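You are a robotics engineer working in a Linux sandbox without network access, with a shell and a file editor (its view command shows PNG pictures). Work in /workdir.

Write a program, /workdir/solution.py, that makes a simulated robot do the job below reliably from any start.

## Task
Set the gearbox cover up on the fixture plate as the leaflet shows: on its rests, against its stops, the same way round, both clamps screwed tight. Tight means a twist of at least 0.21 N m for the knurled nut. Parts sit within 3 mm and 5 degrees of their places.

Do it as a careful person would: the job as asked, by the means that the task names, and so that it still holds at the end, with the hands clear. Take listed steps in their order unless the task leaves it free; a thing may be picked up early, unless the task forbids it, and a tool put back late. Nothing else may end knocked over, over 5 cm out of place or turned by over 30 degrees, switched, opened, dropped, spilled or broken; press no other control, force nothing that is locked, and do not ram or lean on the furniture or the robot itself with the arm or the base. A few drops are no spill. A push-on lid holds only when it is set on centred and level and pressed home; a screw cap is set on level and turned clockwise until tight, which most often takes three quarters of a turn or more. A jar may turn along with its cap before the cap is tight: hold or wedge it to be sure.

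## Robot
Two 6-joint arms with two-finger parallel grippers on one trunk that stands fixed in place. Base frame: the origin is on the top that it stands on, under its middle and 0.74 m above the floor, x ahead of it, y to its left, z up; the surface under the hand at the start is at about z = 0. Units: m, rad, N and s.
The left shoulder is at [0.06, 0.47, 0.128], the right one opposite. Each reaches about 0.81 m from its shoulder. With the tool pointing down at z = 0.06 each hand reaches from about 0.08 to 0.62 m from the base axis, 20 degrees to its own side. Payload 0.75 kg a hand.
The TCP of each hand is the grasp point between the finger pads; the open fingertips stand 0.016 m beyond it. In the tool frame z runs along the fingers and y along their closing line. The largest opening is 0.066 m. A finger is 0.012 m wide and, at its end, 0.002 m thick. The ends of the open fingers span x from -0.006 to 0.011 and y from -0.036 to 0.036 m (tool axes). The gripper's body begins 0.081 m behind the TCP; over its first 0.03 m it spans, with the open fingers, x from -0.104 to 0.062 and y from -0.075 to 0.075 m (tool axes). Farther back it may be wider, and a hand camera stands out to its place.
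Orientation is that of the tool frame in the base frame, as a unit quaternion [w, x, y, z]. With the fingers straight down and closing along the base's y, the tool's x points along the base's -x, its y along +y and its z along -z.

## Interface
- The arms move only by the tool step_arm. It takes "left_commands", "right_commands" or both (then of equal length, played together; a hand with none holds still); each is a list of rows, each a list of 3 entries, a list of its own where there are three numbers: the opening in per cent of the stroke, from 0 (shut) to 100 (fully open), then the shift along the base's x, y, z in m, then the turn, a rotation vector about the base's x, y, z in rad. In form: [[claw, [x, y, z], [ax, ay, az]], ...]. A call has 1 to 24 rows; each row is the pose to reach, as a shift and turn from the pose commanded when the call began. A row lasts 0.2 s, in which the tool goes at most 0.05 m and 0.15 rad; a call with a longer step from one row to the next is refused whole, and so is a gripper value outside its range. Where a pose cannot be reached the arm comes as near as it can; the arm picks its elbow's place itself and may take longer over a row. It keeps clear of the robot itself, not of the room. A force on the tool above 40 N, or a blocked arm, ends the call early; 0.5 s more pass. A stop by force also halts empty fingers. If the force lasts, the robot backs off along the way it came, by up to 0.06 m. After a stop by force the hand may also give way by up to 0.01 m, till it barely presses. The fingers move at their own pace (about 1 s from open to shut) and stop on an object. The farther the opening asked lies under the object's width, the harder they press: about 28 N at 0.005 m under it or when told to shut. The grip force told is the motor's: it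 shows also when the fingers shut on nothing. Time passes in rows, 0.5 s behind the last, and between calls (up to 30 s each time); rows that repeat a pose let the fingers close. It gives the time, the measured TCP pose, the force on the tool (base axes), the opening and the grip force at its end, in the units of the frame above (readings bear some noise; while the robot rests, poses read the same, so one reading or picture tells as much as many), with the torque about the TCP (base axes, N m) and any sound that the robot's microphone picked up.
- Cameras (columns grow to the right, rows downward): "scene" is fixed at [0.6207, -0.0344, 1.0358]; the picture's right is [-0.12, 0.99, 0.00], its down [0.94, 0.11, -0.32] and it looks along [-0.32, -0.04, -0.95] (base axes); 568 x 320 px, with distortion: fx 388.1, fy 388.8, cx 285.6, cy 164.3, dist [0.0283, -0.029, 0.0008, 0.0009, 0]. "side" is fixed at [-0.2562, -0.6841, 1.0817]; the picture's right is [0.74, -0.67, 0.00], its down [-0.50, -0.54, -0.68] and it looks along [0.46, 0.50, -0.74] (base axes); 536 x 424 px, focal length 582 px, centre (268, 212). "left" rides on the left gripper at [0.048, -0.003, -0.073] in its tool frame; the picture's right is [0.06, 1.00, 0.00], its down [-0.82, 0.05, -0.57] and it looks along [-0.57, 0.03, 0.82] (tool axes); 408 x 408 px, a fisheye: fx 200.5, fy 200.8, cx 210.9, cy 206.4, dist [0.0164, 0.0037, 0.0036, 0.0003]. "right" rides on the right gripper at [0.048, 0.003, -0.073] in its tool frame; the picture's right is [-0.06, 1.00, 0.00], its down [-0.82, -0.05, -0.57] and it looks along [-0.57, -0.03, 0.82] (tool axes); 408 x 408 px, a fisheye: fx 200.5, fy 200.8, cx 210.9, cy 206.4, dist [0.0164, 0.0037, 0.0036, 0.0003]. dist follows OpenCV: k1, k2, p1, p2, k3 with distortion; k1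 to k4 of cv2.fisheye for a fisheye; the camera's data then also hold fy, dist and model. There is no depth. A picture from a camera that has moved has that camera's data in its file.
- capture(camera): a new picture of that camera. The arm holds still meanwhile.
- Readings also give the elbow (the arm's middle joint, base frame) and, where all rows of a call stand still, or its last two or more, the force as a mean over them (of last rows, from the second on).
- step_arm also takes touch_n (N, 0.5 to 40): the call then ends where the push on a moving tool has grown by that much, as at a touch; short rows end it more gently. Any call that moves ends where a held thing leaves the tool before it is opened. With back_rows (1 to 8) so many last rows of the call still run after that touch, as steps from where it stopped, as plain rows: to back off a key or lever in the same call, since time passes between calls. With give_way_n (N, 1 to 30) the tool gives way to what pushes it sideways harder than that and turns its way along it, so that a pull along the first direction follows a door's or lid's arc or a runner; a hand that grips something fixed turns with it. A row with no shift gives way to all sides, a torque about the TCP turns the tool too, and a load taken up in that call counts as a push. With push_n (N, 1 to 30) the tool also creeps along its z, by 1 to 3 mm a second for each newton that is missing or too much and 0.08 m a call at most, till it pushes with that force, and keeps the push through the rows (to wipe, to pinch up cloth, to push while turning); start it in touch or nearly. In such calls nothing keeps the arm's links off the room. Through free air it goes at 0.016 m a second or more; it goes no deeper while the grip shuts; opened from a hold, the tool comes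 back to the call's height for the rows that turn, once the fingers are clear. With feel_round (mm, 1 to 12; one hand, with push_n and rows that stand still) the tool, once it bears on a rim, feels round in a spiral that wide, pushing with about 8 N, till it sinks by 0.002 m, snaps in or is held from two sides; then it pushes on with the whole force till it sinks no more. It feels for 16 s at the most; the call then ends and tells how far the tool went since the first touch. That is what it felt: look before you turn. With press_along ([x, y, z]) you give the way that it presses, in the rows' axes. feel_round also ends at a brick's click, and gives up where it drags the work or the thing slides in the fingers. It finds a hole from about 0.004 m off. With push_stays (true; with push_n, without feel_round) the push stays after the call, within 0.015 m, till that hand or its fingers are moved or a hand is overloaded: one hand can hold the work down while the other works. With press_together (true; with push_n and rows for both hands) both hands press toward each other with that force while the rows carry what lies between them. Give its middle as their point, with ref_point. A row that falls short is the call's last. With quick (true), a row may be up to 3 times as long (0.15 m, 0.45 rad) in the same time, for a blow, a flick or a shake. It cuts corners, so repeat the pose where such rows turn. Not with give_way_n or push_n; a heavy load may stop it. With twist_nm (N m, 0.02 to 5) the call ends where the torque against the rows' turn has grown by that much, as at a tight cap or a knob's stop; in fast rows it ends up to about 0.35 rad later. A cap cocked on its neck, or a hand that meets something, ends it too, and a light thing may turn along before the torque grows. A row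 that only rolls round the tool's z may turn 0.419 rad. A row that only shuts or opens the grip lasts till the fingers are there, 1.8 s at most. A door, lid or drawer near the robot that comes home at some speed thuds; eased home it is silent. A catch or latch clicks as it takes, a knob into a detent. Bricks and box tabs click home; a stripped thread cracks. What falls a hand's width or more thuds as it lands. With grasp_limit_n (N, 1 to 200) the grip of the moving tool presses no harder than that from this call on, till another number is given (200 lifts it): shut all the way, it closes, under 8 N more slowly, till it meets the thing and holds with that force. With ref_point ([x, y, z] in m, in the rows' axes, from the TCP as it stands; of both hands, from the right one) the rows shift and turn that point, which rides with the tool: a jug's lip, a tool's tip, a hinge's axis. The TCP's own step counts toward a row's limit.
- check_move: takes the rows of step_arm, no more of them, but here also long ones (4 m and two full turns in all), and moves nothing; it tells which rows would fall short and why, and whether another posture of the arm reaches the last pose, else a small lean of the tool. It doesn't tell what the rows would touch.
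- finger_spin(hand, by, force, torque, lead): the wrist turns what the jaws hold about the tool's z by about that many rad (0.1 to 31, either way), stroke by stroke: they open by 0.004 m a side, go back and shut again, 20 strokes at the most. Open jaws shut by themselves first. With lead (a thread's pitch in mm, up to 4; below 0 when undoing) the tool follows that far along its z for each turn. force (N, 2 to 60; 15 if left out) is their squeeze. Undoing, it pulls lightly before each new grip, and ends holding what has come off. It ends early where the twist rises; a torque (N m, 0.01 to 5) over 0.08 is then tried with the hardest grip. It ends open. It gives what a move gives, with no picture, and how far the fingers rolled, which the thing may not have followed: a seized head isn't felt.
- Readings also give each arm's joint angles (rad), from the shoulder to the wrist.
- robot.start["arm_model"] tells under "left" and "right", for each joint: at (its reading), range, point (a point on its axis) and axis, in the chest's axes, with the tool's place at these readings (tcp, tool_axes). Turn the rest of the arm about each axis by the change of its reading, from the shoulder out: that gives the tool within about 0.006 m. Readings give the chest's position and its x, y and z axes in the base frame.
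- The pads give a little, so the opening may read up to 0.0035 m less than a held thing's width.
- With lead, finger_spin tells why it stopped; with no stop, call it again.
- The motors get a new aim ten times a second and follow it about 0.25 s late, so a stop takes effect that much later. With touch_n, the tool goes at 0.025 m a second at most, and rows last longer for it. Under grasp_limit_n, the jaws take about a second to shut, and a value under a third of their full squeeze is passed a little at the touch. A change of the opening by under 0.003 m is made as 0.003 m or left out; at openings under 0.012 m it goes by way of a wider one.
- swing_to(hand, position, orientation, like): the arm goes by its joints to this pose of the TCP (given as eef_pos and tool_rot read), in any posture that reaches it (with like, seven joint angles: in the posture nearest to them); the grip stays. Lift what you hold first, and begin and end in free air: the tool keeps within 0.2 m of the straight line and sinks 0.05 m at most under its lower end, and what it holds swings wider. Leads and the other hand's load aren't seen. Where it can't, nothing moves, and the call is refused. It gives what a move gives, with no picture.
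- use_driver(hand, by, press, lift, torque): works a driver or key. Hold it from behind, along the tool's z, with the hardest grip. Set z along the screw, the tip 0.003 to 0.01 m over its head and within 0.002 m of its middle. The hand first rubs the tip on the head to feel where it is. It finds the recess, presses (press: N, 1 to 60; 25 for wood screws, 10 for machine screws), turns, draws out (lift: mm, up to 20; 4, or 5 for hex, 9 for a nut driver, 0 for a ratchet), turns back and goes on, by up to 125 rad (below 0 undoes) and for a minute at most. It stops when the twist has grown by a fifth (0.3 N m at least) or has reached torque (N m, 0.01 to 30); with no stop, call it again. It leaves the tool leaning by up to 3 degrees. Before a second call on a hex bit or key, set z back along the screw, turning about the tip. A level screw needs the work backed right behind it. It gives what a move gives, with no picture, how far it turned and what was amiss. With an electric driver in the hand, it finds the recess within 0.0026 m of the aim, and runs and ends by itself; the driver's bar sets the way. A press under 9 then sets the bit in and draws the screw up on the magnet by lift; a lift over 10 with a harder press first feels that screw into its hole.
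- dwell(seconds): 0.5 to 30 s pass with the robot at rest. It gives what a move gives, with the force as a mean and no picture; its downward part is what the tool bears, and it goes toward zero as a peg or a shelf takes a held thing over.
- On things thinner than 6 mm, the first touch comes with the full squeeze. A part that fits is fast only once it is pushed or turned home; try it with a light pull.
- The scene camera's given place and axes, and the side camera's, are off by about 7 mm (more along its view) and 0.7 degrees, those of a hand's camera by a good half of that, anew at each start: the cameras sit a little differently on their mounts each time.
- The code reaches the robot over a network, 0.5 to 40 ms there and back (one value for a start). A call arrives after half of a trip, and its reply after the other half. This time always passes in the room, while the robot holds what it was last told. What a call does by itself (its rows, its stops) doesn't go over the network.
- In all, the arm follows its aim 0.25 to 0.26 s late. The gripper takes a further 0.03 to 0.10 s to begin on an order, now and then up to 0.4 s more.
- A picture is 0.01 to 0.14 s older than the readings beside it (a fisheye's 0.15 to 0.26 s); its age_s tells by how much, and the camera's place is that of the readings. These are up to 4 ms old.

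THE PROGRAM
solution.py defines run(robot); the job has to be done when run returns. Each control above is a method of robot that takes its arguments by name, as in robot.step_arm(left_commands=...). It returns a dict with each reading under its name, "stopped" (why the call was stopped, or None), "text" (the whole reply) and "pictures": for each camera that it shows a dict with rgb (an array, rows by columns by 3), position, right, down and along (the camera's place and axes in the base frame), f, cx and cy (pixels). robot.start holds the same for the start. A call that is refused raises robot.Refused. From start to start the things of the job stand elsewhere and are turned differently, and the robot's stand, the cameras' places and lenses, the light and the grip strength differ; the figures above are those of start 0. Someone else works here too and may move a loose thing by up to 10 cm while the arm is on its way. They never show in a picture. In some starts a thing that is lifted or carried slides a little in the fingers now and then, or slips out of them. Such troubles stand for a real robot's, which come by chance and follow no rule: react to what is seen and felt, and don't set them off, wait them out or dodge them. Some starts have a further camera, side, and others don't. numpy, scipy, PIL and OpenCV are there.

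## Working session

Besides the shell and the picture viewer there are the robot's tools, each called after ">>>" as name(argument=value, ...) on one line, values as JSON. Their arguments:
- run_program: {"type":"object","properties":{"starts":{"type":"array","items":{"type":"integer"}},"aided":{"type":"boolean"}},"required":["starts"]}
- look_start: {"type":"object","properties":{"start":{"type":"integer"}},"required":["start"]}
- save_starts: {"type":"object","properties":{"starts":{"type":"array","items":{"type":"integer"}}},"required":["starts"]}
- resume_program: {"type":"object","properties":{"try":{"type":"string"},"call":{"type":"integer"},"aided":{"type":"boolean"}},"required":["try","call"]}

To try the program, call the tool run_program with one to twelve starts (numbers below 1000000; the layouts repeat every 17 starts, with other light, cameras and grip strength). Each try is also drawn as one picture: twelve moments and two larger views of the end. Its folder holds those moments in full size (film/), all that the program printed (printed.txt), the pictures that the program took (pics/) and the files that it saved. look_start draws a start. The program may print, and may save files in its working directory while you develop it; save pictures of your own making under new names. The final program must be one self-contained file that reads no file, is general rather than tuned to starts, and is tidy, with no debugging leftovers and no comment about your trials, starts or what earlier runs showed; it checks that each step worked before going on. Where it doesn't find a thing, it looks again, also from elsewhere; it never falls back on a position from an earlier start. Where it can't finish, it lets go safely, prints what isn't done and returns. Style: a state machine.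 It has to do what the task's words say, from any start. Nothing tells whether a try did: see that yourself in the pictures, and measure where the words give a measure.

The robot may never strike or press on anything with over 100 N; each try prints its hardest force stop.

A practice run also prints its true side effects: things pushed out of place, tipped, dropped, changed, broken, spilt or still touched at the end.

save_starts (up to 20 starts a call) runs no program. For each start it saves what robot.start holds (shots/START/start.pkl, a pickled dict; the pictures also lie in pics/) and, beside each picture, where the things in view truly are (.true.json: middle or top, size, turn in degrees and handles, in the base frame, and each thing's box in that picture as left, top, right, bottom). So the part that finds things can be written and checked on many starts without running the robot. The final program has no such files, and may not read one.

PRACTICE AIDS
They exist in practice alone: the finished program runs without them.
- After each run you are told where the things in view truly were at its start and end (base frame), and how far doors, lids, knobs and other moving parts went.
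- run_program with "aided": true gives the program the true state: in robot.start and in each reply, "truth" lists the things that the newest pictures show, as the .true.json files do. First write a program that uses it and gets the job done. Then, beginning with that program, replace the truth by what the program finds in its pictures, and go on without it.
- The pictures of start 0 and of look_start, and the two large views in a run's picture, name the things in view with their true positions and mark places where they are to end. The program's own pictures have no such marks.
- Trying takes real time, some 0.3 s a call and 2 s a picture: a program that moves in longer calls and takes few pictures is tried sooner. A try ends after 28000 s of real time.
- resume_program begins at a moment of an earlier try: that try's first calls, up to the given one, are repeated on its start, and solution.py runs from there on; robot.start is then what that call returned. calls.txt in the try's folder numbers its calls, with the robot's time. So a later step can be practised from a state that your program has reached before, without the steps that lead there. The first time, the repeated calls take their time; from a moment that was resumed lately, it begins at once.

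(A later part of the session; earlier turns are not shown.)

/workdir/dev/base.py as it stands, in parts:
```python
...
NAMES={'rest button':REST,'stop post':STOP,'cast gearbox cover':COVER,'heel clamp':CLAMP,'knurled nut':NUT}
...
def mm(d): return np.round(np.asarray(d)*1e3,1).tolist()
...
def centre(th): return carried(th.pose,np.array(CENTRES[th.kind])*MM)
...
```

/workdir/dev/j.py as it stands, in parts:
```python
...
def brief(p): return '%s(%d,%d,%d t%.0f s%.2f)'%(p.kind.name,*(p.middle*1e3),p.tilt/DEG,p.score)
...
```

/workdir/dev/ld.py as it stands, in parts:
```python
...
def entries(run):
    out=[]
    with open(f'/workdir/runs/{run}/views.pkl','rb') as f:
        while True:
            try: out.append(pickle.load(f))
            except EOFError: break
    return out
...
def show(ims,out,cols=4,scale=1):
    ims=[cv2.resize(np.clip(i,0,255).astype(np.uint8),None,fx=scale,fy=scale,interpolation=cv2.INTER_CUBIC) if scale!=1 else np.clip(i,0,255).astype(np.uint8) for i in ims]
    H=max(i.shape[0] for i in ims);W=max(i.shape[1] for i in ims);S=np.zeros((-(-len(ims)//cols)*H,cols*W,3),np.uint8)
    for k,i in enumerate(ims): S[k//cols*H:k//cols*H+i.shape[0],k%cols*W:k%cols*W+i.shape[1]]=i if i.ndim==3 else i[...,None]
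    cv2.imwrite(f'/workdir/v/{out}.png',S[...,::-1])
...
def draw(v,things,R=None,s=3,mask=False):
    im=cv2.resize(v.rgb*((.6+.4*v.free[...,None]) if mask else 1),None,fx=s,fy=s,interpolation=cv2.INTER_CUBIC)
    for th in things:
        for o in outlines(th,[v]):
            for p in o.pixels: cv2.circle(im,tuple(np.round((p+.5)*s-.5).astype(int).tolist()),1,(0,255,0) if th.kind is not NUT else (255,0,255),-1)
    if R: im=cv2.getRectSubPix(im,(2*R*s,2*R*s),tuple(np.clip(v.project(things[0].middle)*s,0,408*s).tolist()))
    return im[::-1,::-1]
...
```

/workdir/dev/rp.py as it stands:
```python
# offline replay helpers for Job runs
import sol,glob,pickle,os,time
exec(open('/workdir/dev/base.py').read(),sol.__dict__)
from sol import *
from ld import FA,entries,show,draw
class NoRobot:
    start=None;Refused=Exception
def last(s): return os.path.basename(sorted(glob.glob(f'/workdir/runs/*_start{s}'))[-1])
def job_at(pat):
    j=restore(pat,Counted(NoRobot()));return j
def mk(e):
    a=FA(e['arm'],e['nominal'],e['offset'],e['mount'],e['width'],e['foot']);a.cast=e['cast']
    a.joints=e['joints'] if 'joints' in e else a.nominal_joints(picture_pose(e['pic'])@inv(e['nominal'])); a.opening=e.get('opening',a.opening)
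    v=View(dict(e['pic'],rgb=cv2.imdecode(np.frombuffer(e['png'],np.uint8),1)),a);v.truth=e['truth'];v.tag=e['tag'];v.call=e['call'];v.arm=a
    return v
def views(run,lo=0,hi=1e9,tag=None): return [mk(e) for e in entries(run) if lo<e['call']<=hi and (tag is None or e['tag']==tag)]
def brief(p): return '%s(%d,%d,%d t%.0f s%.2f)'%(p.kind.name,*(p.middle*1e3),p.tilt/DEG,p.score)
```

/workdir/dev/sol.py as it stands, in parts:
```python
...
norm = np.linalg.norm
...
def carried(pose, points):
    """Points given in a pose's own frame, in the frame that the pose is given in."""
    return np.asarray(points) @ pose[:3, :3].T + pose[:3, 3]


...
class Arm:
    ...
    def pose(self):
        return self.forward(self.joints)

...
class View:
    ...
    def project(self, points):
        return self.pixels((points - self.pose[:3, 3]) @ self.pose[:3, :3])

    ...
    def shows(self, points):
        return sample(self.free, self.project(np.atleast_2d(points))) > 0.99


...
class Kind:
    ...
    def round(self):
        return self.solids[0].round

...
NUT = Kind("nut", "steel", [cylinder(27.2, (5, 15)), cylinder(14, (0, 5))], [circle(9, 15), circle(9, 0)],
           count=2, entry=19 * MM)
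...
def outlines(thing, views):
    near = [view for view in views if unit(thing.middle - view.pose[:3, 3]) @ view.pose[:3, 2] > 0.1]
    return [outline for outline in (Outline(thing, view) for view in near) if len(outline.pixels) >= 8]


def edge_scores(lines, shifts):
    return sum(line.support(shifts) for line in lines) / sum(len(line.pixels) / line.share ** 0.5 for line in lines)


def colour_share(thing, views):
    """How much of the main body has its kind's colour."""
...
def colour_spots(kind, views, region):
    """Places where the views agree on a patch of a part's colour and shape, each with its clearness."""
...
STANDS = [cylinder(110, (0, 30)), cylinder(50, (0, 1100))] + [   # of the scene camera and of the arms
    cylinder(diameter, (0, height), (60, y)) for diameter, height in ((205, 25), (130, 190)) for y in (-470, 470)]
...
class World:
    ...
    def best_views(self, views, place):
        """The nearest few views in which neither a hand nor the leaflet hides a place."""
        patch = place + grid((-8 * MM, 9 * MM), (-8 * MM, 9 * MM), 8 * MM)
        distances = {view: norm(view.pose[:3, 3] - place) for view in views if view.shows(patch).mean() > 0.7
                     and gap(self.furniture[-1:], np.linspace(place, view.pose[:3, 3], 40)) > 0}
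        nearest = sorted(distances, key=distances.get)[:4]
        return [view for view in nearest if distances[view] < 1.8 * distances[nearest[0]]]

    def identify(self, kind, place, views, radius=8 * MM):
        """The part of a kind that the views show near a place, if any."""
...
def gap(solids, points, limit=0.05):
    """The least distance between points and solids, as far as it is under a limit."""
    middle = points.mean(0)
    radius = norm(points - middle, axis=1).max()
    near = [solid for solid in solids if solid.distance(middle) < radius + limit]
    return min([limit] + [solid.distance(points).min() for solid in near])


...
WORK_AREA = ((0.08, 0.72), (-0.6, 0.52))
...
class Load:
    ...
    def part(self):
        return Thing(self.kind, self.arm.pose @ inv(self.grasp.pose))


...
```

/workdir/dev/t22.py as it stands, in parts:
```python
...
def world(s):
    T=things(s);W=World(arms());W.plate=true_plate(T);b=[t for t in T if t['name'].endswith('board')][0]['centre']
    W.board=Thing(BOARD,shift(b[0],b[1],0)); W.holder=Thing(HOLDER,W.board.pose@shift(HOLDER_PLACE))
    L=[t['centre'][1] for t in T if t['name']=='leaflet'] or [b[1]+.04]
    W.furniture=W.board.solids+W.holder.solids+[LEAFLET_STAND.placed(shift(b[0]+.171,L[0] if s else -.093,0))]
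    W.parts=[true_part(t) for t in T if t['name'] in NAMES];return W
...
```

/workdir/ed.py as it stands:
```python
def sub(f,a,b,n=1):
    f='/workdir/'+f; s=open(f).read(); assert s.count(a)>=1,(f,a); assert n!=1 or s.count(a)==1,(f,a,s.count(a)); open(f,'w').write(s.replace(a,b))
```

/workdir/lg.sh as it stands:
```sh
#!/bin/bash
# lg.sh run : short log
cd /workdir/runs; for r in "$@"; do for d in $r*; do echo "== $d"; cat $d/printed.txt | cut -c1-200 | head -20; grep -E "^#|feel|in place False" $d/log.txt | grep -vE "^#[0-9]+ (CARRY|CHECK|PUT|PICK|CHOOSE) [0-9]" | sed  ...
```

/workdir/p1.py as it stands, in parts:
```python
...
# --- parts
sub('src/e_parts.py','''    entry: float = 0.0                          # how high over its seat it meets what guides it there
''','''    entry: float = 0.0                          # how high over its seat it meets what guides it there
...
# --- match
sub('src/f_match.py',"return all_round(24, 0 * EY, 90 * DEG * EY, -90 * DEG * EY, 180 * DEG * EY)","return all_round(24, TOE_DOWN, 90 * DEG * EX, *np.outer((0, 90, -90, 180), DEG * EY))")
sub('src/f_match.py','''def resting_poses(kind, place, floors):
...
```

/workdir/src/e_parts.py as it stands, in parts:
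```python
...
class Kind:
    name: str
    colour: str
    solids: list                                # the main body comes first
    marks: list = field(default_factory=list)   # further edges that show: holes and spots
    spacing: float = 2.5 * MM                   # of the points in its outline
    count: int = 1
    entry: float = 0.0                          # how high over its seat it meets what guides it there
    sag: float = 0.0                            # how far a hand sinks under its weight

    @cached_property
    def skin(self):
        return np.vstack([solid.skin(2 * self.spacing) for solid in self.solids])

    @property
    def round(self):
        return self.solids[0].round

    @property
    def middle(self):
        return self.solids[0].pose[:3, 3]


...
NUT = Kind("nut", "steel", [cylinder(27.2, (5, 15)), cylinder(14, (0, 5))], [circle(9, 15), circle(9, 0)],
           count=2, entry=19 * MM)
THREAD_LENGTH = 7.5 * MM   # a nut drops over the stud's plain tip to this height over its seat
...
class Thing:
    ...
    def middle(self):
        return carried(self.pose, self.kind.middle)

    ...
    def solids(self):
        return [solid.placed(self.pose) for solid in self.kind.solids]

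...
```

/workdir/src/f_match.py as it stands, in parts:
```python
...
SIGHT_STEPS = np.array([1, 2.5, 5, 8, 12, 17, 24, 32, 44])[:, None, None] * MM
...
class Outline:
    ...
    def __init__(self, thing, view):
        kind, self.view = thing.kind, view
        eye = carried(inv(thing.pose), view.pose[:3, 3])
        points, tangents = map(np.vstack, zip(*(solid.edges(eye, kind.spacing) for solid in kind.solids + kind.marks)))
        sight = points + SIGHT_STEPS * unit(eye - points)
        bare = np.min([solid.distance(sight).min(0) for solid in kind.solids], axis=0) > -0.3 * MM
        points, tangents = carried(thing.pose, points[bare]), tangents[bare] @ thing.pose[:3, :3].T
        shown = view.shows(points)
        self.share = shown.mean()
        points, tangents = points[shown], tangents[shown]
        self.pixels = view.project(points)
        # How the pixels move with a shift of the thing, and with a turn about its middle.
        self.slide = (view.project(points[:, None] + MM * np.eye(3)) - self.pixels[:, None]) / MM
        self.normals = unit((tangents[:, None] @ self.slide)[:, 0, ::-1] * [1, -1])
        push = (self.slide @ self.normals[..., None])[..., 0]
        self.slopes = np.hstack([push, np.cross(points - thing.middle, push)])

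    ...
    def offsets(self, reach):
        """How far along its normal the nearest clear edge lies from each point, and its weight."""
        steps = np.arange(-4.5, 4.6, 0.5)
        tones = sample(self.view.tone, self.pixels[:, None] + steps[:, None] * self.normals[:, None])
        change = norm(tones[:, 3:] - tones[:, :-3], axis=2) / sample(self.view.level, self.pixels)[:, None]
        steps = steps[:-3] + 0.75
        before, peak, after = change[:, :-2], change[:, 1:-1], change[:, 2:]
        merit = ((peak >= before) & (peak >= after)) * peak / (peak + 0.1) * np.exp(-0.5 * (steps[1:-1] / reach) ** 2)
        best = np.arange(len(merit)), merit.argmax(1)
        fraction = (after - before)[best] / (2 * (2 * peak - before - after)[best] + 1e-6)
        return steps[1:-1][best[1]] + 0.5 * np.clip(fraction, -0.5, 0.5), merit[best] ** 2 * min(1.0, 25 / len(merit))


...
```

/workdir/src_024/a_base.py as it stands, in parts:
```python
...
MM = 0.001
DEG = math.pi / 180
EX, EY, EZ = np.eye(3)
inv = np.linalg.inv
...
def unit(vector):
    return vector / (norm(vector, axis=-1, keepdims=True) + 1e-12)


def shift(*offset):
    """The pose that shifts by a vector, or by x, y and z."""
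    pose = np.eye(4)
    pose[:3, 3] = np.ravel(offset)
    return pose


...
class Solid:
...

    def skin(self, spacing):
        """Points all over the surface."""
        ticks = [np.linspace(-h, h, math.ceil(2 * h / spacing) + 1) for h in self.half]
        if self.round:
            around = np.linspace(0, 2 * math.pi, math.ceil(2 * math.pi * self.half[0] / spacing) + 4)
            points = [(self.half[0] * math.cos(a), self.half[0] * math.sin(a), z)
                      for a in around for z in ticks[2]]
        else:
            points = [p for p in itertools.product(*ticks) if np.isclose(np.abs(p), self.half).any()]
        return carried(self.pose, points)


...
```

```bash
cd /workdir && W=190 ./lg.sh 026_start19 | tail -52 | cut -c1-150; cat src/c_view.py; cat dev/t30.py
```

```text
    #247+2 feel_round 
#255 INSPECT t=618 stop at E3 <- stop(428,-45,38 t0 s0.83) R8>R8 site 0.4 err[-0.3, -0.0, 0.0] t0/0
#302 INSPECT t=704 stop at E7 <- stop(516,201,8 t90 s0.80) L105>R0 site 2.8 err[-1.1, -0.3, -0.3] t90/90
#321 HAND_OVER t=780 
#356 INSPECT t=822 cover <- cover(419,142,20 t0 s0.78) L16>L16 site 2.0 err[-0.3, 0.1, -0.5] t0/0
#395 INSPECT t=895 clamp at B3 <- clamp(379,-357,57 t0 s0.83) R0>R0 site 0.3 err[-0.6, 0.3, -0.3] t0/0
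#429 INSPECT t=956 clamp at B7 <- clamp(379,-278,56 t0 s0.81) R0>R0 site 0.5 err[-0.7, -0.2, -1.0] t0/0
#463 INSPECT t=1034 nut at B3 <- nut(290,-395,21 t0 s0.78) R0>R0 site 0.0 err[-0.9, 0.2, -1.4] t0/0
#494 TIGHTEN t=1219 
#585 INSPECT t=1259 nut at B7 <- nut(421,-18,25 t129 s0.62) L105>R0 site 3.4 err[169.8, 18.7, -55.7] t129/0
#593 INSPECT t=1289 nut at B7 <- nut(377,-94,48 t60 s0.59) R30>R30 stage[180.0, -8.1, 22.0] 2.9 err[125.4, -56.3, -36.2] t60/0
#602 INSPECT SETBACK t=1328 nut at B7 <- nut(482,-211,26 t55 s0.62) None err[121.5, 241.6, 11.6] t55/90
#610 RECOVER t=1340 
#615 SURVEY t=1484 nut(418,-269,25 t89 s0.39)
#672 INSPECT t=1517 nut at B7 <- nut(418,-269,25 t89 s0.39) None err[56.3, 184.2, 12.5] t89/90
#681 INSPECT t=1560 nut at B7 <- nut(454,-184,25 t81 s0.42) R105>L0 stage[179.9, 31.9, 22.0] 4.8 err[200.3, -149.7, -57.8] t81/0
#689 INSPECT SETBACK t=1598 nut at B7 <- nut(466,-109,25 t92 s0.58) None err[215.1, -71.5, -57.2] t92/0
#696 RECOVER t=1609 
#699 SURVEY t=1744 nut(418,-169,25 t92 s0.46)
#754 INSPECT t=1791 nut at B7 <- nut(418,-169,25 t92 s0.46) R105>L0 stage[179.9, 31.9, 22.0] 4.6 err[162.0, -131.7, -57.3] t92/0
#762 INSPECT t=1828 nut at B7 <- nut(488,-219,25 t84 s0.38) R105>L0 stage[179.9, 31.9, 22.0] 4.9 err[126.3, 233.7, 12.3] t84/90
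#769 INSPECT SETBACK t=1867 nut at B7 <- nut(415,-276,25 t88 s0.54) None err[53.6, 177.7, 12.5] t88/90
#776 RECOVER t=1880 
#780 SURVEY t=1984 nut(484,-175,14 t48 s0.55)
#830 INSPECT t=2017 nut at B7 <- nut(484,-175,14 t48 s0.55) None err[228.0, -138.4, -70.5] t48/0
#839 INSPECT t=2036 nut at B7 <- nut(484,-99,14 t60 s0.62) None err[227.9, -61.7, -70.2] t60/0
#847 INSPECT SETBACK t=2072 nut at B7 <- nut(460,-169,25 t119 s0.64) R105>L0 stage[179.9, 31.9, 22.0] 4.6 err[208.3, -132.1, -56.2] t119/0
#854 RECOVER t=2083 
#857 SURVEY t=2259 nut(419,-282,25 t58 s0.37)
#920 INSPECT t=2283 nut at B7 <- nut(419,-282,25 t58 s0.37) None err[61.6, 171.5, 11.5] t58/90
#927 INSPECT t=2300 nut at B7 <- nut(257,-133,47 t132 s0.39) None err[3.7, -93.7, -33.6] t132/0
#934 INSPECT SETBACK t=2343 nut at B7 <- nut(382,-253,26 t54 s0.61) None err[22.7, 202.3, 11.7] t54/90
#942 RECOVER t=2355 
#945 SURVEY t=2462 nut(477,-182,26 t59 s0.67)
#997 INSPECT t=2514 nut at B7 <- nut(477,-182,26 t59 s0.67) R105>L0 stage[179.9, 31.9, 22.0] 6.1 err[220.8, -144.5, -57.9] t59/0
#1006 INSPECT t=2552 nut at B7 <- nut(362,-253,26 t48 s0.63) R45>R45 stage[180.1, -48.1, 22.0] 6.9 err[3.4, 202.1, 11.5] t48/90
#1013 INSPECT SETBACK t=2576 nut at B7 <- nut(488,-255,25 t85 s0.44) None err[129.0, 196.0, 12.4] t85/90
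#1021 RECOVER t=2581 
#1023 SURVEY t=2722 nut(379,-358,33 t89 s0.46)
#1080 INSPECT t=2770 nut at B7 <- nut(379,-358,33 t89 s0.46) R45>R45 stage[180.2, -68.1, 22.0] 6.4 err[22.2, 94.2, 20.5] t89/90
#1089 INSPECT t=2805 nut at B7 <- nut(360,-456,11 t89 s0.56) R45>R45 stage[180.1, -48.1, 22.0] 6.5 err[-1.4, -0.1, -1.1] t89/90
#1095 INSPECT SETBACK t=2842 nut at B7 <- nut(401,-377,25 t97 s0.64) None err[41.6, 78.5, 12.8] t97/90
#1103 RECOVER t=2853 
#1107 SURVEY t=3002 nut(479,-258,26 t50 s0.60)
#1166 INSPECT t=3050 nut at B7 <- nut(479,-258,26 t50 s0.60) None err[117.9, 195.0, 11.5] t50/90
#1174 INSPECT t=3073 nut at B7 <- nut(381,-381,25 t90 s0.55) None err[19.3, 73.1, 12.6] t90/90
#1182 INSPECT SETBACK t=3112 nut at B7 <- nut(415,-280,25 t93 s0.41) None err[58.4, 172.8, 12.8] t93/90
#1189 RECOVER t=3128 
#1195 SURVEY t=3226 nut(416,-331,25 t82 s0.51)
#1242 INSPECT t=3256 nut at B7 <- nut(416,-331,25 t82 s0.51) None err[59.5, 122.7, 12.2] t82/90
#1250 INSPECT t=3283 nut at B7 <- nut(361,-454,14 t57 s0.45) R30>R30 stage[180.0, -8.1, 22.0] 2.9 err[0.9, -2.5, -0.2] t57/90
#1258 INSPECT SETBACK t=3300 nut at B7 <- nut(388,-346,33 t91 s0.48) None err[25.9, 108.4, 20.7] t91/90
# ----------------------------------------------------------------------------------------------
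# Pictures
# ----------------------------------------------------------------------------------------------

def picture_pose(picture):
    return axes_pose(picture["right"], picture["down"], picture["along"], picture["position"])


def sample(image, pixels):
    """Bilinear samples of an image at an array of pixel positions; 0 outside it."""
    flat = pixels.reshape(-1, pixels.shape[-2], 2).astype(np.float32)
    return cv2.remap(image, flat, None, cv2.INTER_LINEAR).reshape(pixels.shape[:-1] + image.shape[2:])


def grid(x_range, y_range, spacing, height=0.0):
    x, y = np.meshgrid(np.arange(*x_range, spacing), np.arange(*y_range, spacing))
    return np.stack([x, y, np.full_like(x, height)], -1)


class View:
    """A picture of a hand's fisheye camera, and where it was taken from."""

    def __init__(self, picture, arm):
        self.rgb = picture["rgb"].astype(np.float32)
        self.gray = self.rgb.mean(2)
        self.focal = np.array([picture["f"], picture["fy"]])
        self.centre = np.array([picture["cx"], picture["cy"]])
        self.warp = np.r_[picture["dist"][::-1], 1.0]
        self.joints = arm.joints
        self.tool = arm.forward(self.joints)
        self.pose = self.tool @ arm.mount
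        self.free = self.unhidden(arm.width + (1.5 if arm.opening else 6) * MM)
        logs = np.log(self.rgb + 12)
        self.tint = logs[..., [0, 2]] - logs[..., 1:2] - arm.cast
        self.tone = np.dstack([self.gray, self.rgb[..., [0, 2]] - self.rgb[..., 1:2]])
        self.level = cv2.GaussianBlur(self.gray, (0, 0), 4) + 25

    @cached_property
    def edges(self):
        """The structure tensor of brightness and colour: its entries xx, xy and yy."""
        soft = cv2.GaussianBlur(self.tone, (0, 0), 0.6)
        across, down = (cv2.Scharr(soft, cv2.CV_32F, dx, 1 - dx) / (32 * self.level[..., None]) for dx in (1, 0))
        return np.dstack([(across * across).sum(2), (across * down).sum(2), (down * down).sum(2)])

    @cached_property
    def colours(self):
        """For each material, how much each pixel looks like it, from 0 to 1."""
        def ramp(values, none, full):
            return np.clip((values - none) / (full - none), 0, 1).astype(np.float32)

        red, blue = self.tint[..., 0], self.tint[..., 1]
        lit = ramp(self.gray, 25, 45)
        return {"red": ramp(red, 0.35, 0.65),
                "brass": ramp(blue, -0.28, -0.5) * ramp(blue, -1.1, -0.85) * ramp(np.abs(red - 0.2), 0.35, 0.2) * lit,
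                "grey": ramp(np.hypot(red, blue), 0.2, 0.07) * lit,
                "steel": ramp(np.hypot(red, blue), 0.3, 0.12) * ramp(self.gray, 75, 110),
                "blue": ramp(red, -0.15, -0.33) * ramp(blue, 0.05, 0.2),
                "wood": ramp(blue, -0.05, -0.13) * ramp(red, 0.35, 0.25) * lit}

    def unhidden(self, opening):
        """1 where the picture shows the room rather than the hand itself or the lens's rim."""
        free = np.zeros(self.gray.shape, np.uint8)
        cv2.circle(free, tuple(self.centre.astype(int).tolist()), 222, 1, -1)
        free[round(self.centre[1] + 0.9 * self.focal[1]):] = 0
        free[:2] = free[-2:] = free[:, :2] = free[:, -2:] = 0
        for side in (1, -1):
            sections = finger_sections(opening, side, np.linspace(16.5, -76, 16) * MM)
            corners = self.project(carried(self.tool, sections))
            for pair in zip(corners, corners[1:]):
                cv2.fillConvexPoly(free, cv2.convexHull(np.vstack(pair).round().astype(np.int32)), 0)
        return free.astype(np.float32)

    def pixels(self, local):
        """Pixel positions of points in the camera's frame."""
        across = np.hypot(local[..., 0], local[..., 1]) + 1e-12
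        angle = np.minimum(np.arctan2(across, local[..., 2]), 1.7)
        scale = angle * np.polyval(self.warp, angle * angle) / across
        return local[..., :2] * scale[..., None] * self.focal + self.centre

    def project(self, points):
        return self.pixels((points - self.pose[:3, 3]) @ self.pose[:3, :3])

    def local_rays(self, pixels):
        plane = (np.asarray(pixels, float) - self.centre) / self.focal
        angle = radius = norm(plane, axis=-1, keepdims=True) + 1e-12
        for _ in range(5):
            angle = radius / np.polyval(self.warp, angle * angle)
        return np.concatenate([plane * np.sin(angle) / radius, np.cos(angle)], -1)

    def rays(self, pixels):
        return self.local_rays(pixels) @ self.pose[:3, :3].T

    def ground(self, pixels, height):
        """Where the rays through some pixels meet a level plane."""
        rays = self.rays(pixels)
        return self.pose[:3, 3] + rays * (self.pose[2, 3] - height) / np.maximum(-rays[..., 2:], 1e-3)

    def shows(self, points):
        return sample(self.free, self.project(np.atleast_2d(points))) > 0.99


from rp import *
import sys
run=sys.argv[1]; lo,hi=int(sys.argv[2]),int(sys.argv[3]); kind=sys.argv[4]
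V=views(run,lo,hi)
for v in V:
    print(v.call,v.tag,v.arm.name,mm(v.tool[:3,3]),[(mm(t['centre']),t['tilt']) for t in v.truth if kind in t['name']])
show([v.rgb[::-1,::-1] for v in V[-8:]],'a',4)
```

```bash
cd /workdir/dev && python t30.py 026_start19 1088 1096 nut; cat ld.py
```

```text
1089 INSPECT right [377.2, -347.1, 80.3] [([255.0, -40.0, 83.0], 0), ([360.0, -456.0, 13.0], 90)]
1091 INSPECT right [360.0, -445.2, 59.0] [([255.0, -40.0, 83.0], 0), ([360.0, -456.0, 13.0], 90)]
1093 INSPECT right [348.9, -460.1, 61.3] [([255.0, -40.0, 83.0], 0), ([360.0, -456.0, 13.0], 90)]
1095 INSPECT right [365.8, -466.3, 60.1] [([255.0, -40.0, 83.0], 0), ([360.0, -456.0, 13.0], 90)]
from sol import *
import pickle,glob,time,os
np.set_printoptions(precision=2,suppress=True,linewidth=170)
NAMES={'rest button':REST,'stop post':STOP,'cast gearbox cover':COVER,'heel clamp':CLAMP,'knurled nut':NUT}
def mmd(d): return np.round(np.asarray(d)*([1e3]*3+[1/DEG]*3),1).tolist()
def mm(d): return np.round(np.asarray(d)*1e3,1).tolist()
class FA(Arm):
    width=0
    joints=None
    opening=STROKE
    def __init__(s,name,nominal,offset,mount,width=STROKE,foot=np.eye(4)):
        s.foot=foot;s.cast=np.zeros(2,np.float32)
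        s.name=name;s.side=1 if name=='left' else -1;s.shoulder=SHOULDER*[1,s.side,1];s.nominal_mount=nominal;s.offset=offset;s.mount=mount;s.width=width;s.opening=0 if width<.06 else STROKE
def entries(run):
    out=[]
    with open(f'/workdir/runs/{run}/views.pkl','rb') as f:
        while True:
            try: out.append(pickle.load(f))
            except EOFError: break
    return out
def mkview(e,cal=None):
    o,m,ft=(e["offset"],e["mount"],e.get("foot",np.eye(4))) if cal is None else (tuple(cal[e["arm"]])+(np.eye(4),))[:3]
    a=FA(e['arm'],e['nominal'],o,m,e["width"],ft)
    a.joints=e['joints'] if 'joints' in e else a.nominal_joints(picture_pose(e['pic'])@inv(e['nominal']))
    v=View(dict(e['pic'],rgb=cv2.imdecode(np.frombuffer(e['png'],np.uint8),1)),a);v.truth=e['truth'];v.tag=e['tag'];v.arm=a
    return v
def cal(run): return pickle.load(open(f'/workdir/runs/{run}/cal.pkl','rb'))
def true_plate(T):
    t=[t for t in T if t['name']=='fixture plate'][0]
    return shift(*t['centre'][:2],PLATE_TOP)@turn(EZ*t['yaw']*DEG)
def runs(*pats): return [os.path.basename(r) for p in pats for r in sorted(glob.glob(f'/workdir/runs/{p}_start*'),key=lambda r:int(r.split('start')[1]))]
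def show(ims,out,cols=4,scale=1):
    ims=[cv2.resize(np.clip(i,0,255).astype(np.uint8),None,fx=scale,fy=scale,interpolation=cv2.INTER_CUBIC) if scale!=1 else np.clip(i,0,255).astype(np.uint8) for i in ims]
    H=max(i.shape[0] for i in ims);W=max(i.shape[1] for i in ims);S=np.zeros((-(-len(ims)//cols)*H,cols*W,3),np.uint8)
    for k,i in enumerate(ims): S[k//cols*H:k//cols*H+i.shape[0],k%cols*W:k%cols*W+i.shape[1]]=i if i.ndim==3 else i[...,None]
    cv2.imwrite(f'/workdir/v/{out}.png',S[...,::-1])
def true_part(t):
    k=NAMES[t['name']]; c={REST:(0,0,3),STOP:(0,0,11),COVER:(0,0,13),CLAMP:(0,-2,21),NUT:(0,0,7.5)}[k]
    return Thing(k,shift(t['centre'])@turn(EZ*t['yaw']*DEG)@turn(EX*t['tilt']*DEG)@shift(-np.array(c)*MM))
def centre(th): return carried(th.pose,np.array({REST:(0,0,3),STOP:(0,0,11),COVER:(0,0,13),CLAMP:(0,-2,21),NUT:(0,0,7.5)}[th.kind])*MM)
def draw(v,things,R=None,s=3,mask=False):
    im=cv2.resize(v.rgb*((.6+.4*v.free[...,None]) if mask else 1),None,fx=s,fy=s,interpolation=cv2.INTER_CUBIC)
    for th in things:
        for o in outlines(th,[v]):
            for p in o.pixels: cv2.circle(im,tuple(np.round((p+.5)*s-.5).astype(int).tolist()),1,(0,255,0) if th.kind is not NUT else (255,0,255),-1)
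    if R: im=cv2.getRectSubPix(im,(2*R*s,2*R*s),tuple(np.clip(v.project(things[0].middle)*s,0,408*s).tolist()))
    return im[::-1,::-1]
def views_of(r,CAL=None):
    V=[];E=entries(r);W=true_plate(cal(r)['truth']);cast={}
    for e in E:
        v=mkview(e,CAL and CAL[r])
        if e['arm'] not in cast and v.shows(W[:3,3]).all() and e['tag']=='cal' and find_plate(v):
            p=carried(find_plate(v).pose,HOLES+[.009,0,0]);cast[e['arm']]=np.median(sample(v.tint,v.project(p))[v.shows(p)],0)
        V.append(v)
    for v in V: v.tint-=cast[v.arm.name]-v.arm.cast
    return V
```

View /workdir/v/a.png

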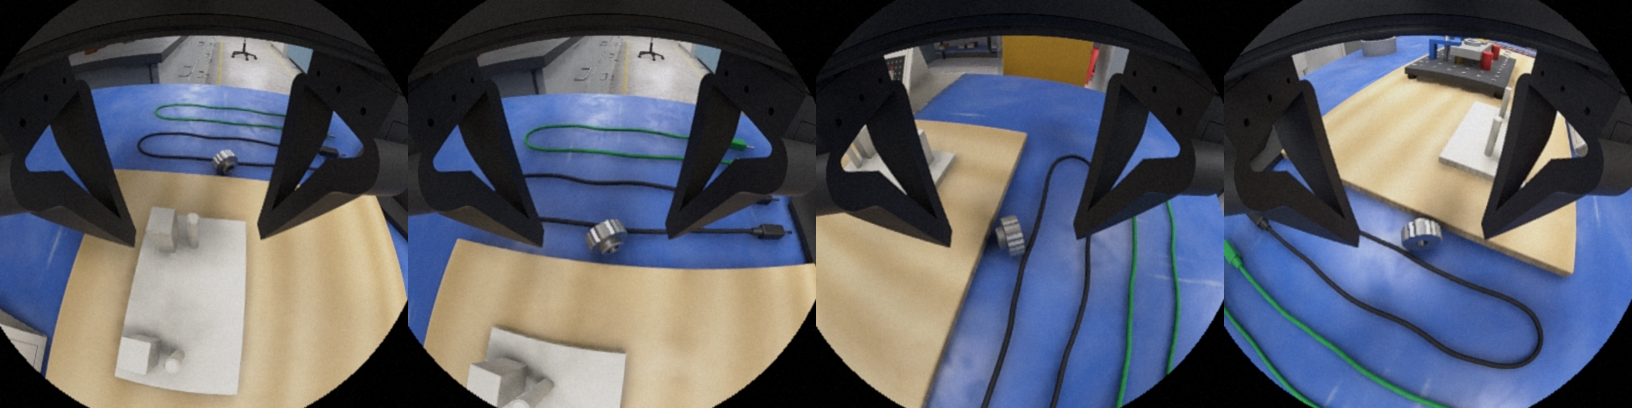

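```bash
cd /workdir/dev && cat > t44.py <<'EOF'
from rp import *
import sys
ims=[]
for run,lo,hi in [('026_start19',50,90),('026_start6',598,630),('026_start10',50,90),('026_start16',50,90),('026_start26',50,90),('026_start31',50,90),('024_start3',50,90),('026_start0',50,90)]:
    V=views(run,lo,hi,'SURVEY'); T={}
    for v in V:
        for t in v.truth:
            if 'nut' in t['name']: T[tuple(t['centre'])]=t
    t=max(T.values(),key=lambda t:t['tilt']+100*t['centre'][2]); c=np.array(t['centre'])
    j=job_at(glob.glob(f'/workdir/runs/{run}/cp_*SURVEY.pkl')[0].split('runs/')[1]); c=carried(j.frame,c)
    W=sorted([v for v in V if v.shows(c).all()],key=lambda v:norm(v.pose[:3,3]-c))[:6]
    print(run,mm(c),t['tilt'],[round(norm(v.pose[:3,3]-c)*1e3) for v in W])
    row=[cv2.resize(cv2.getRectSubPix(v.rgb,(48,48),tuple(v.project(c).tolist())),None,fx=3,fy=3,interpolation=cv2.INTER_CUBIC) for v in W]
    ims+=row+[np.zeros((144,144,3))]*(6-len(row))
show(ims,'a',12)
EOF
python t44.py
```

```text
026_start19 [360.3, -454.0, 13.0] 90 [225, 265, 282, 504, 660, 895]
026_start6 [323.9, -75.0, 98.0] 36 [136, 278]
026_start10 [360.6, -454.0, 13.0] 90 [226, 265, 282, 660]
026_start16 [280.0, -446.7, 13.0] 57 [241, 243, 245, 646, 875]
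026_start26 [394.6, -398.3, 13.0] 56 [224, 238, 291, 416, 615, 849]
026_start31 [342.6, -452.8, 12.0] 57 [227, 259, 274, 655, 889]
024_start3 [368.4, -450.3, 13.0] 90 [224, 266, 282, 504, 656, 891]
026_start0 [359.1, -454.8, 13.0] 90 [226, 266, 281, 660]
```

View /workdir/v/a.png

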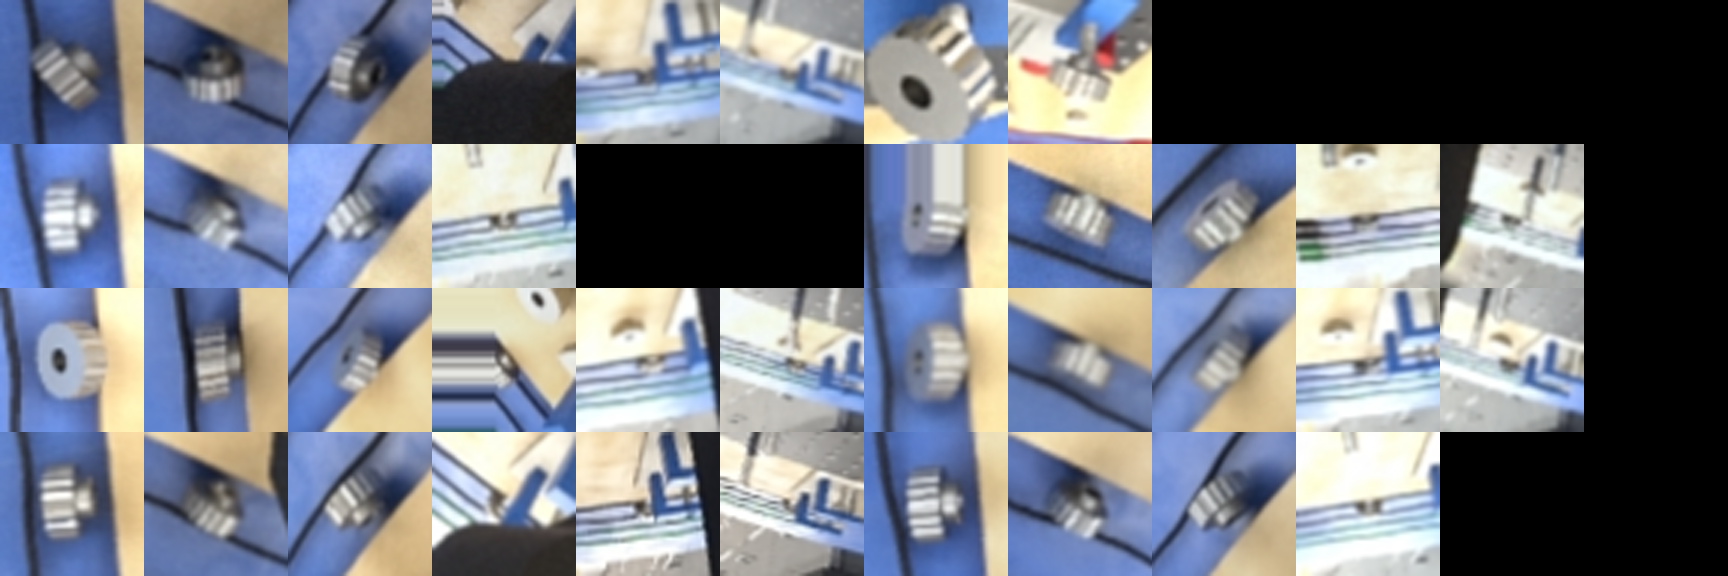

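```bash
cd /workdir/dev && cat > ds.py <<'EOF'
# dataset of surveys / inspections
from rp import *
def cps(run): return sorted((int(os.path.basename(f).split('_')[1]),os.path.basename(f)[8:-4],f.split('runs/')[1]) for f in sorted(glob.glob(f'/workdir/runs/{run}/cp_*.pkl'),key=os.path.getmtime))
def episodes(run,state,most=99):
    C=[(int(os.path.basename(f).split('_')[1]),os.path.basename(f)[8:-4],f.split('runs/')[1]) for f in sorted(glob.glob(f'/workdir/runs/{run}/cp_*.pkl'))]
    E=entries(run); n=0
    for k,(c,name,f) in enumerate(C):
        if name!=state: continue
        later=[x for x in C if x[0]>c]
        if not later: continue
        es=[e for e in E if c<e['call']<=later[0][0] and e['tag']==state]
        if not es: continue
        j=job_at(f); a=job_at(later[0][2]); w=j.world
        if not hasattr(w,'anchor'): w.anchor=w.plate
        if not hasattr(j,'lost'): j.lost=False
        if w.board is None: w.board,w.holder,w.furniture,w.anchor=a.world.board,a.world.holder,a.world.furniture,w.plate
        if w.board is None or not hasattr(j,'frame'): continue
        T={}
        for e in es:
            for t in e['truth']:
                if t['name'] in NAMES: T[(t['name'],)+tuple(np.round(np.array(t['centre'])/.006))]=t
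        truth=[]
        for t in T.values():
            p=carried(j.frame,t['centre'])
            if not any(k_ is NAMES[t['name']] and norm(p-q)<.006 for k_,q,_ in truth): truth.append((NAMES[t['name']],p,t['tilt']))
        yield c,j,es,truth
        n+=1
        if n>=most: return
def allruns(*pats): return [os.path.basename(r) for p in pats for r in sorted(glob.glob(f'/workdir/runs/{p}_start*'),key=lambda r:int(r.split('start')[1]))]
EOF
cat > t45.py <<'EOF'
from ds import *
import sys
for run in allruns('024','026'):
    for c,j,es,truth in episodes(run,'SURVEY',1):
        V=[mk(e) for e in es]; w=j.world
        spots=colour_spots(NUT,V,WORK_AREA)
        out=[]
        for k,p,tilt in truth:
            if k is not NUT: continue
            r=[(i,round(float(cl),2)) for i,(s,cl) in enumerate(spots) if norm((s-p)[:2])<.010][:1]
            f=w.identify(NUT,p,V); vs=w.best_views(V,p)
            out.append((tilt,r,len(vs),f and (round(f.score,2),round(colour_share(f,vs),2),round(norm(centre(f)-p)*1e3))))
        print(run,len(spots),out,flush=True)
EOF
python t45.py | sed 's/np.float[0-9]*//g'
```

```text
024_start0 294 [(0, [(6, 0.57)], 1, ((0.7), (0.8), 6)), (90, [(0, 0.74)], 3, ((0.41), (0.85), 1))]
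024_start3 314 [(0, [(1, 0.66)], 3, ((0.78), (0.87), 1)), (90, [(0, 0.77)], 3, ((0.42), (0.66), 3))]
024_start4 298 [(0, [(1, 0.59)], 4, ((0.7), (0.88), 1)), (0, [(0, 0.61)], 3, ((0.78), (0.9), 1))]
024_start5 321 [(0, [(5, 0.58)], 2, ((0.58), (0.6), 2)), (0, [(4, 0.59)], 3, ((0.82), (0.89), 2))]
024_start6 296 [(0, [(4, 0.58)], 4, ((0.8), (0.9), 1)), (0, [(2, 0.62)], 3, ((0.81), (0.91), 1))]
024_start8 278 [(0, [(0, 0.72)], 4, ((0.81), (0.9), 1)), (53, [(1, 0.65)], 3, ((0.61), (0.83), 1))]
024_start9 305 [(56, [(1, 0.62)], 3, ((0.49), (0.86), 2)), (0, [(8, 0.49)], 4, ((0.77), (0.91), 1))]
024_start10 313 [(62, [(1, 0.7)], 3, ((0.43), (0.91), 1)), (90, [(0, 0.73)], 3, ((0.36), (0.88), 5))]
024_start11 328 [(0, [(6, 0.6)], 3, ((0.84), (0.9), 1)), (0, [(2, 0.63)], 3, ((0.78), (0.85), 1))]
024_start12 311 [(0, [(2, 0.64)], 4, ((0.76), (0.91), 1)), (0, [(10, 0.55)], 3, ((0.56), (0.65), 2))]
024_start13 344 [(0, [(0, 0.66)], 4, ((0.73), (0.86), 1)), (0, [(5, 0.62)], 2, ((0.65), (0.75), 1))]
024_start14 284 [(57, [(0, 0.71)], 3, ((0.49), (0.86), 1)), (0, [(1, 0.7)], 3, ((0.84), (0.9), 1))]
026_start0 308 [(0, [(6, 0.57)], 1, ((0.67), (0.91), 1)), (90, [(0, 0.74)], 3, ((0.41), (0.82), 1))]
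026_start5 311 [(0, [(3, 0.59)], 2, ((0.6), (0.57), 4)), (0, [(5, 0.58)], 3, ((0.81), (0.89), 3))]
026_start6 292 [(0, [(4, 0.58)], 4, ((0.79), (0.9), 1)), (0, [(2, 0.61)], 3, ((0.8), (0.91), 1))]
026_start10 310 [(62, [(1, 0.72)], 3, ((0.38), (0.74), 4)), (90, [(0, 0.73)], 3, ((0.38), (0.67), 3))]
026_start12 303 [(0, [(0, 0.65)], 4, ((0.76), (0.92), 1)), (0, [(9, 0.53)], 3, ((0.57), (0.62), 1))]
026_start16 313 [(0, [(1, 0.74)], 4, ((0.78), (0.88), 1)), (57, [(0, 0.76)], 2, ((0.47), (0.99), 1))]
026_start19 309 [(0, [(1, 0.69)], 3, ((0.83), (0.88), 1)), (90, [(0, 0.75)], 3, ((0.44), (0.58), 3))]
026_start24 307 [(0, [(0, 0.75)], 3, ((0.74), (0.86), 1)), (0, [(8, 0.55)], 2, ((0.65), (0.49), 1))]
026_start26 324 [(56, [(0, 0.64)], 3, ((0.57), (0.88), 1)), (0, [(1, 0.62)], 4, ((0.74), (0.86), 1))]
026_start28 299 [(0, [(1, 0.65)], 3, ((0.85), (0.89), 1)), (0, [(0, 0.67)], 3, ((0.78), (0.84), 0))]
026_start31 301 [(57, [(0, 0.7)], 3, ((0.46), (0.97), 2)), (0, [(1, 0.64)], 3, ((0.8), (0.93), 1))]
026_start35 340 [(0, [(1, 0.67)], 4, ((0.81), (0.9), 1)), (0, [(0, 0.72)], 4, ((0.79), (0.88), 1))]
```

```bash
cd /workdir && cat > p5.py <<'EOF'
from ed import sub
sub('src/e_parts.py','''    sag: float = 0.0                            # how far a hand sinks under its weight
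''','''    sag: float = 0.0                            # how far a hand sinks under its weight
    knurled: bool = False                       # whether the main body's wall has ribs along z
''')
sub('src/e_parts.py','''           count=2, entry=19 * MM)''','''           count=2, entry=19 * MM, knurled=True)''')
sub('src/f_match.py','''        sight = points + SIGHT_STEPS''','''        sharp = np.ones(len(points), bool)   # ribs tell a direction, but no place
        if kind.knurled:
            ribs = kind.solids[0].wall(eye, 3 * MM)
            points, tangents = np.vstack([points, ribs]), np.vstack([tangents, 0 * ribs + EZ])
            sharp = np.r_[sharp, np.zeros(len(ribs), bool)]
        sight = points + SIGHT_STEPS''')
sub('src/f_match.py','''        points, tangents = points[shown], tangents[shown]
''','''        points, tangents, self.sharp = points[shown], tangents[shown], sharp[bare][shown]
''')
sub('src/f_match.py','''merit[best] ** 2 * min(1.0, 25 / len(merit))''','''weights''')
sub('src/f_match.py','''        return steps[1:-1][best[1]]''','''        weights = merit[best] ** 2 * self.sharp * min(1.0, 25 / (self.sharp.sum() + 1e-6))
        return steps[1:-1][best[1]]''')
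sub('src/a_base.py','''    def skin(self, spacing):''','''    def wall(self, eye, spacing):
        """Points on that part of a cylinder's wall which faces an eye."""
        around = np.arange(0, 2 * math.pi, spacing / self.half[0])
        radial = np.column_stack([np.cos(around), np.sin(around), 0 * around])
        facing = radial[radial @ unit(carried(inv(self.pose), eye)) > 0.5] * self.half[0]
        return carried(self.pose, np.vstack([facing + EZ * self.half[2] * z for z in (-0.4, 0, 0.4)]))

    def skin(self, spacing):''')
EOF
PYTHONPATH=. python p5.py && python build.py - && cd dev && cat > t46.py <<'EOF'
from ds import *
import sys
# true and ghost nut scores in surveys and inspections
G=[];Tn=[];ims=[]
for run in sys.argv[1:]:
  for state,most in (('SURVEY',3),('INSPECT',24)):
    for c,j,es,truth in episodes(run,state,most):
        if state=='INSPECT' and j.part.kind is not NUT: continue
        V=[mk(e) for e in es]; w=j.world
        region=WORK_AREA if state=='SURVEY' else [(x-.12,x+.12) for x in j.part.middle[:2]]
        known=w.fitted+[p for p in w.loose if p.kind is not NUT]
        if not known: known=[Thing(k,shift(p)@shift(-k.middle)) for k,p,t in truth if k is not NUT]
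        taken=[s for p in known for s in p.solids]+w.furniture[-1:]+STANDS+w.board.solids[1:]
        n=0
        for s,cl in colour_spots(NUT,V,region):
            if gap(taken,s[None])<2*MM: continue
            n+=1
            if n>8: break
            f=w.identify(NUT,s,V)
            if not f: continue
            vs=w.best_views(V,s); d=min([norm(centre(f)-p) for k,p,t in truth if k is NUT]+[1])
            e=(round(f.score,2),run[4:],c,len(vs),round(float(cl),2),round(f.tilt/DEG),round(norm(vs[0].pose[:3,3]-s)*1e3),round(d*1e3))
            if d<.012: Tn.append(e)
            else: G.append(e); ims.append((f.score,draw(vs[0],[f],24,3)))
print('true',*sorted(Tn)[:14],sep='\n'); print(len(Tn),'ghost',len(G),*sorted(G)[::-1][:12],sep='\n')
show([i for s,i in sorted(ims,key=lambda x:-x[0])[:12]],'a',12)
EOF
time python t46.py 026_start19 026_start10 026_start6 | sed 's/np.float[0-9]*//g'
```

```text
true
((0.39), 'start10', 507, 3, 0.66, 38, 241, 4)
((0.42), 'start10', 47, 3, 0.73, 88, 219, 4)
((0.42), 'start6', 292, 2, 0.6, 0, 239, 2)
((0.43), 'start19', 615, 3, 0.64, 92, 239, 1)
((0.49), 'start10', 47, 3, 0.72, 58, 229, 1)
((0.52), 'start19', 52, 3, 0.75, 93, 218, 5)
((0.55), 'start10', 594, 4, 0.76, 93, 194, 2)
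((0.55), 'start6', 292, 1, 0.61, 35, 211, 7)
((0.56), 'start10', 649, 2, 0.73, 90, 126, 1)
((0.56), 'start19', 699, 4, 0.74, 90, 192, 1)
((0.58), 'start19', 463, 2, 0.81, 90, 142, 2)
((0.62), 'start10', 594, 4, 0.69, 62, 198, 1)
((0.62), 'start10', 885, 3, 0.78, 92, 130, 2)
((0.65), 'start6', 556, 2, 0.58, 0, 132, 1)
21
ghost
59
((0.56), 'start19', 593, 1, 0.45, 128, 180, 87)
((0.52), 'start10', 885, 1, 0.55, 89, 115, 103)
((0.48), 'start10', 575, 1, 0.48, 40, 250, 491)
((0.46), 'start19', 585, 1, 0.45, 60, 185, 138)
((0.46), 'start10', 821, 1, 0.5, 39, 199, 72)
((0.45), 'start19', 927, 1, 0.61, 54, 210, 209)
((0.45), 'start19', 927, 1, 0.56, 54, 227, 203)
((0.45), 'start19', 585, 1, 0.59, 41, 139, 60)
((0.44), 'start6', 629, 1, 0.51, 60, 189, 104)
((0.44), 'start19', 615, 1, 0.65, 91, 192, 343)
((0.44), 'start19', 602, 1, 0.75, 84, 79, 181)
((0.44), 'start19', 585, 1, 0.54, 130, 197, 163)
real	1m37.551s
user	1m37.818s
sys	0m0.631s
```

View /workdir/v/a.png

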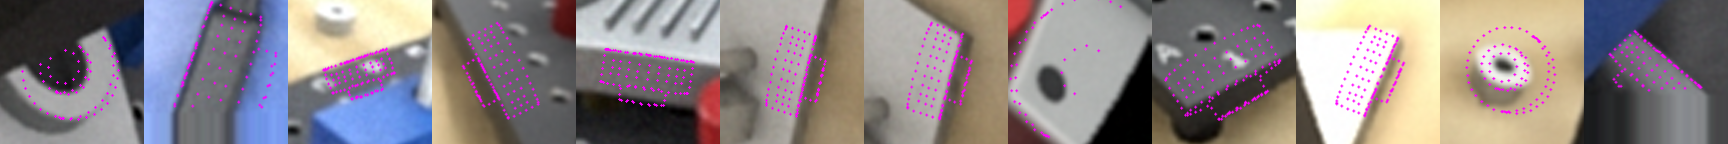

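```bash
cd /workdir/dev && cat > t47.py <<'EOF'
from ds import *
ims=[]
for run,c0 in (('026_start19',1089),('026_start19',1250),('026_start10',507),('026_start10',885)):
  for st in ('INSPECT','SURVEY'):
    for c,j,es,truth in episodes(run,st):
        if c!=c0: continue
        V=[mk(e) for e in es]; w=j.world
        for k,p,t in truth:
            if k is NUT and t>20:
                f=w.identify(NUT,p,V); vs=w.best_views(V,p)[:3]
                if not f: print('none'); continue
                print(run,c,t,brief(f),mm(centre(f)-p),[(round(float(edge_scores([o],np.zeros((1,3)))[0]),2),int(o.sharp.sum()),int((~o.sharp).sum())) for o in outlines(f,vs)],round(float(colour_share(f,vs)),2))
                ims+=[draw(v,[f],27,5) for v in vs]+[np.zeros((9,9,3))]*(3-len(vs))
show(ims,'a',6)
EOF
python t47.py
```

```text
026_start19 1089 90 nut(360,-455,12 t88 s0.58) [-1.3, 0.5, -0.7] [(0.53, 91, 27), (0.55, 75, 27), (0.66, 87, 27)] 0.68
026_start19 1250 90 nut(360,-455,12 t89 s0.62) [-1.0, 0.1, -0.6] [(0.68, 87, 27), (0.56, 94, 30), (0.64, 77, 27)] 0.62
026_start10 507 60 nut(447,-449,14 t60 s0.48) [0.6, 0.1, -0.0] [(0.53, 77, 24), (0.44, 78, 27), (0.47, 94, 27)] 0.7
026_start10 507 90 nut(360,-455,12 t38 s0.39) [-0.8, -3.1, -2.2] [(0.28, 80, 30), (0.48, 67, 0), (0.49, 63, 0)] 0.6
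026_start10 885 90 nut(360,-454,12 t92 s0.62) [-0.3, 1.5, -0.9] [(0.62, 94, 27), (0.6, 77, 27), (0.63, 84, 27)] 0.86
```

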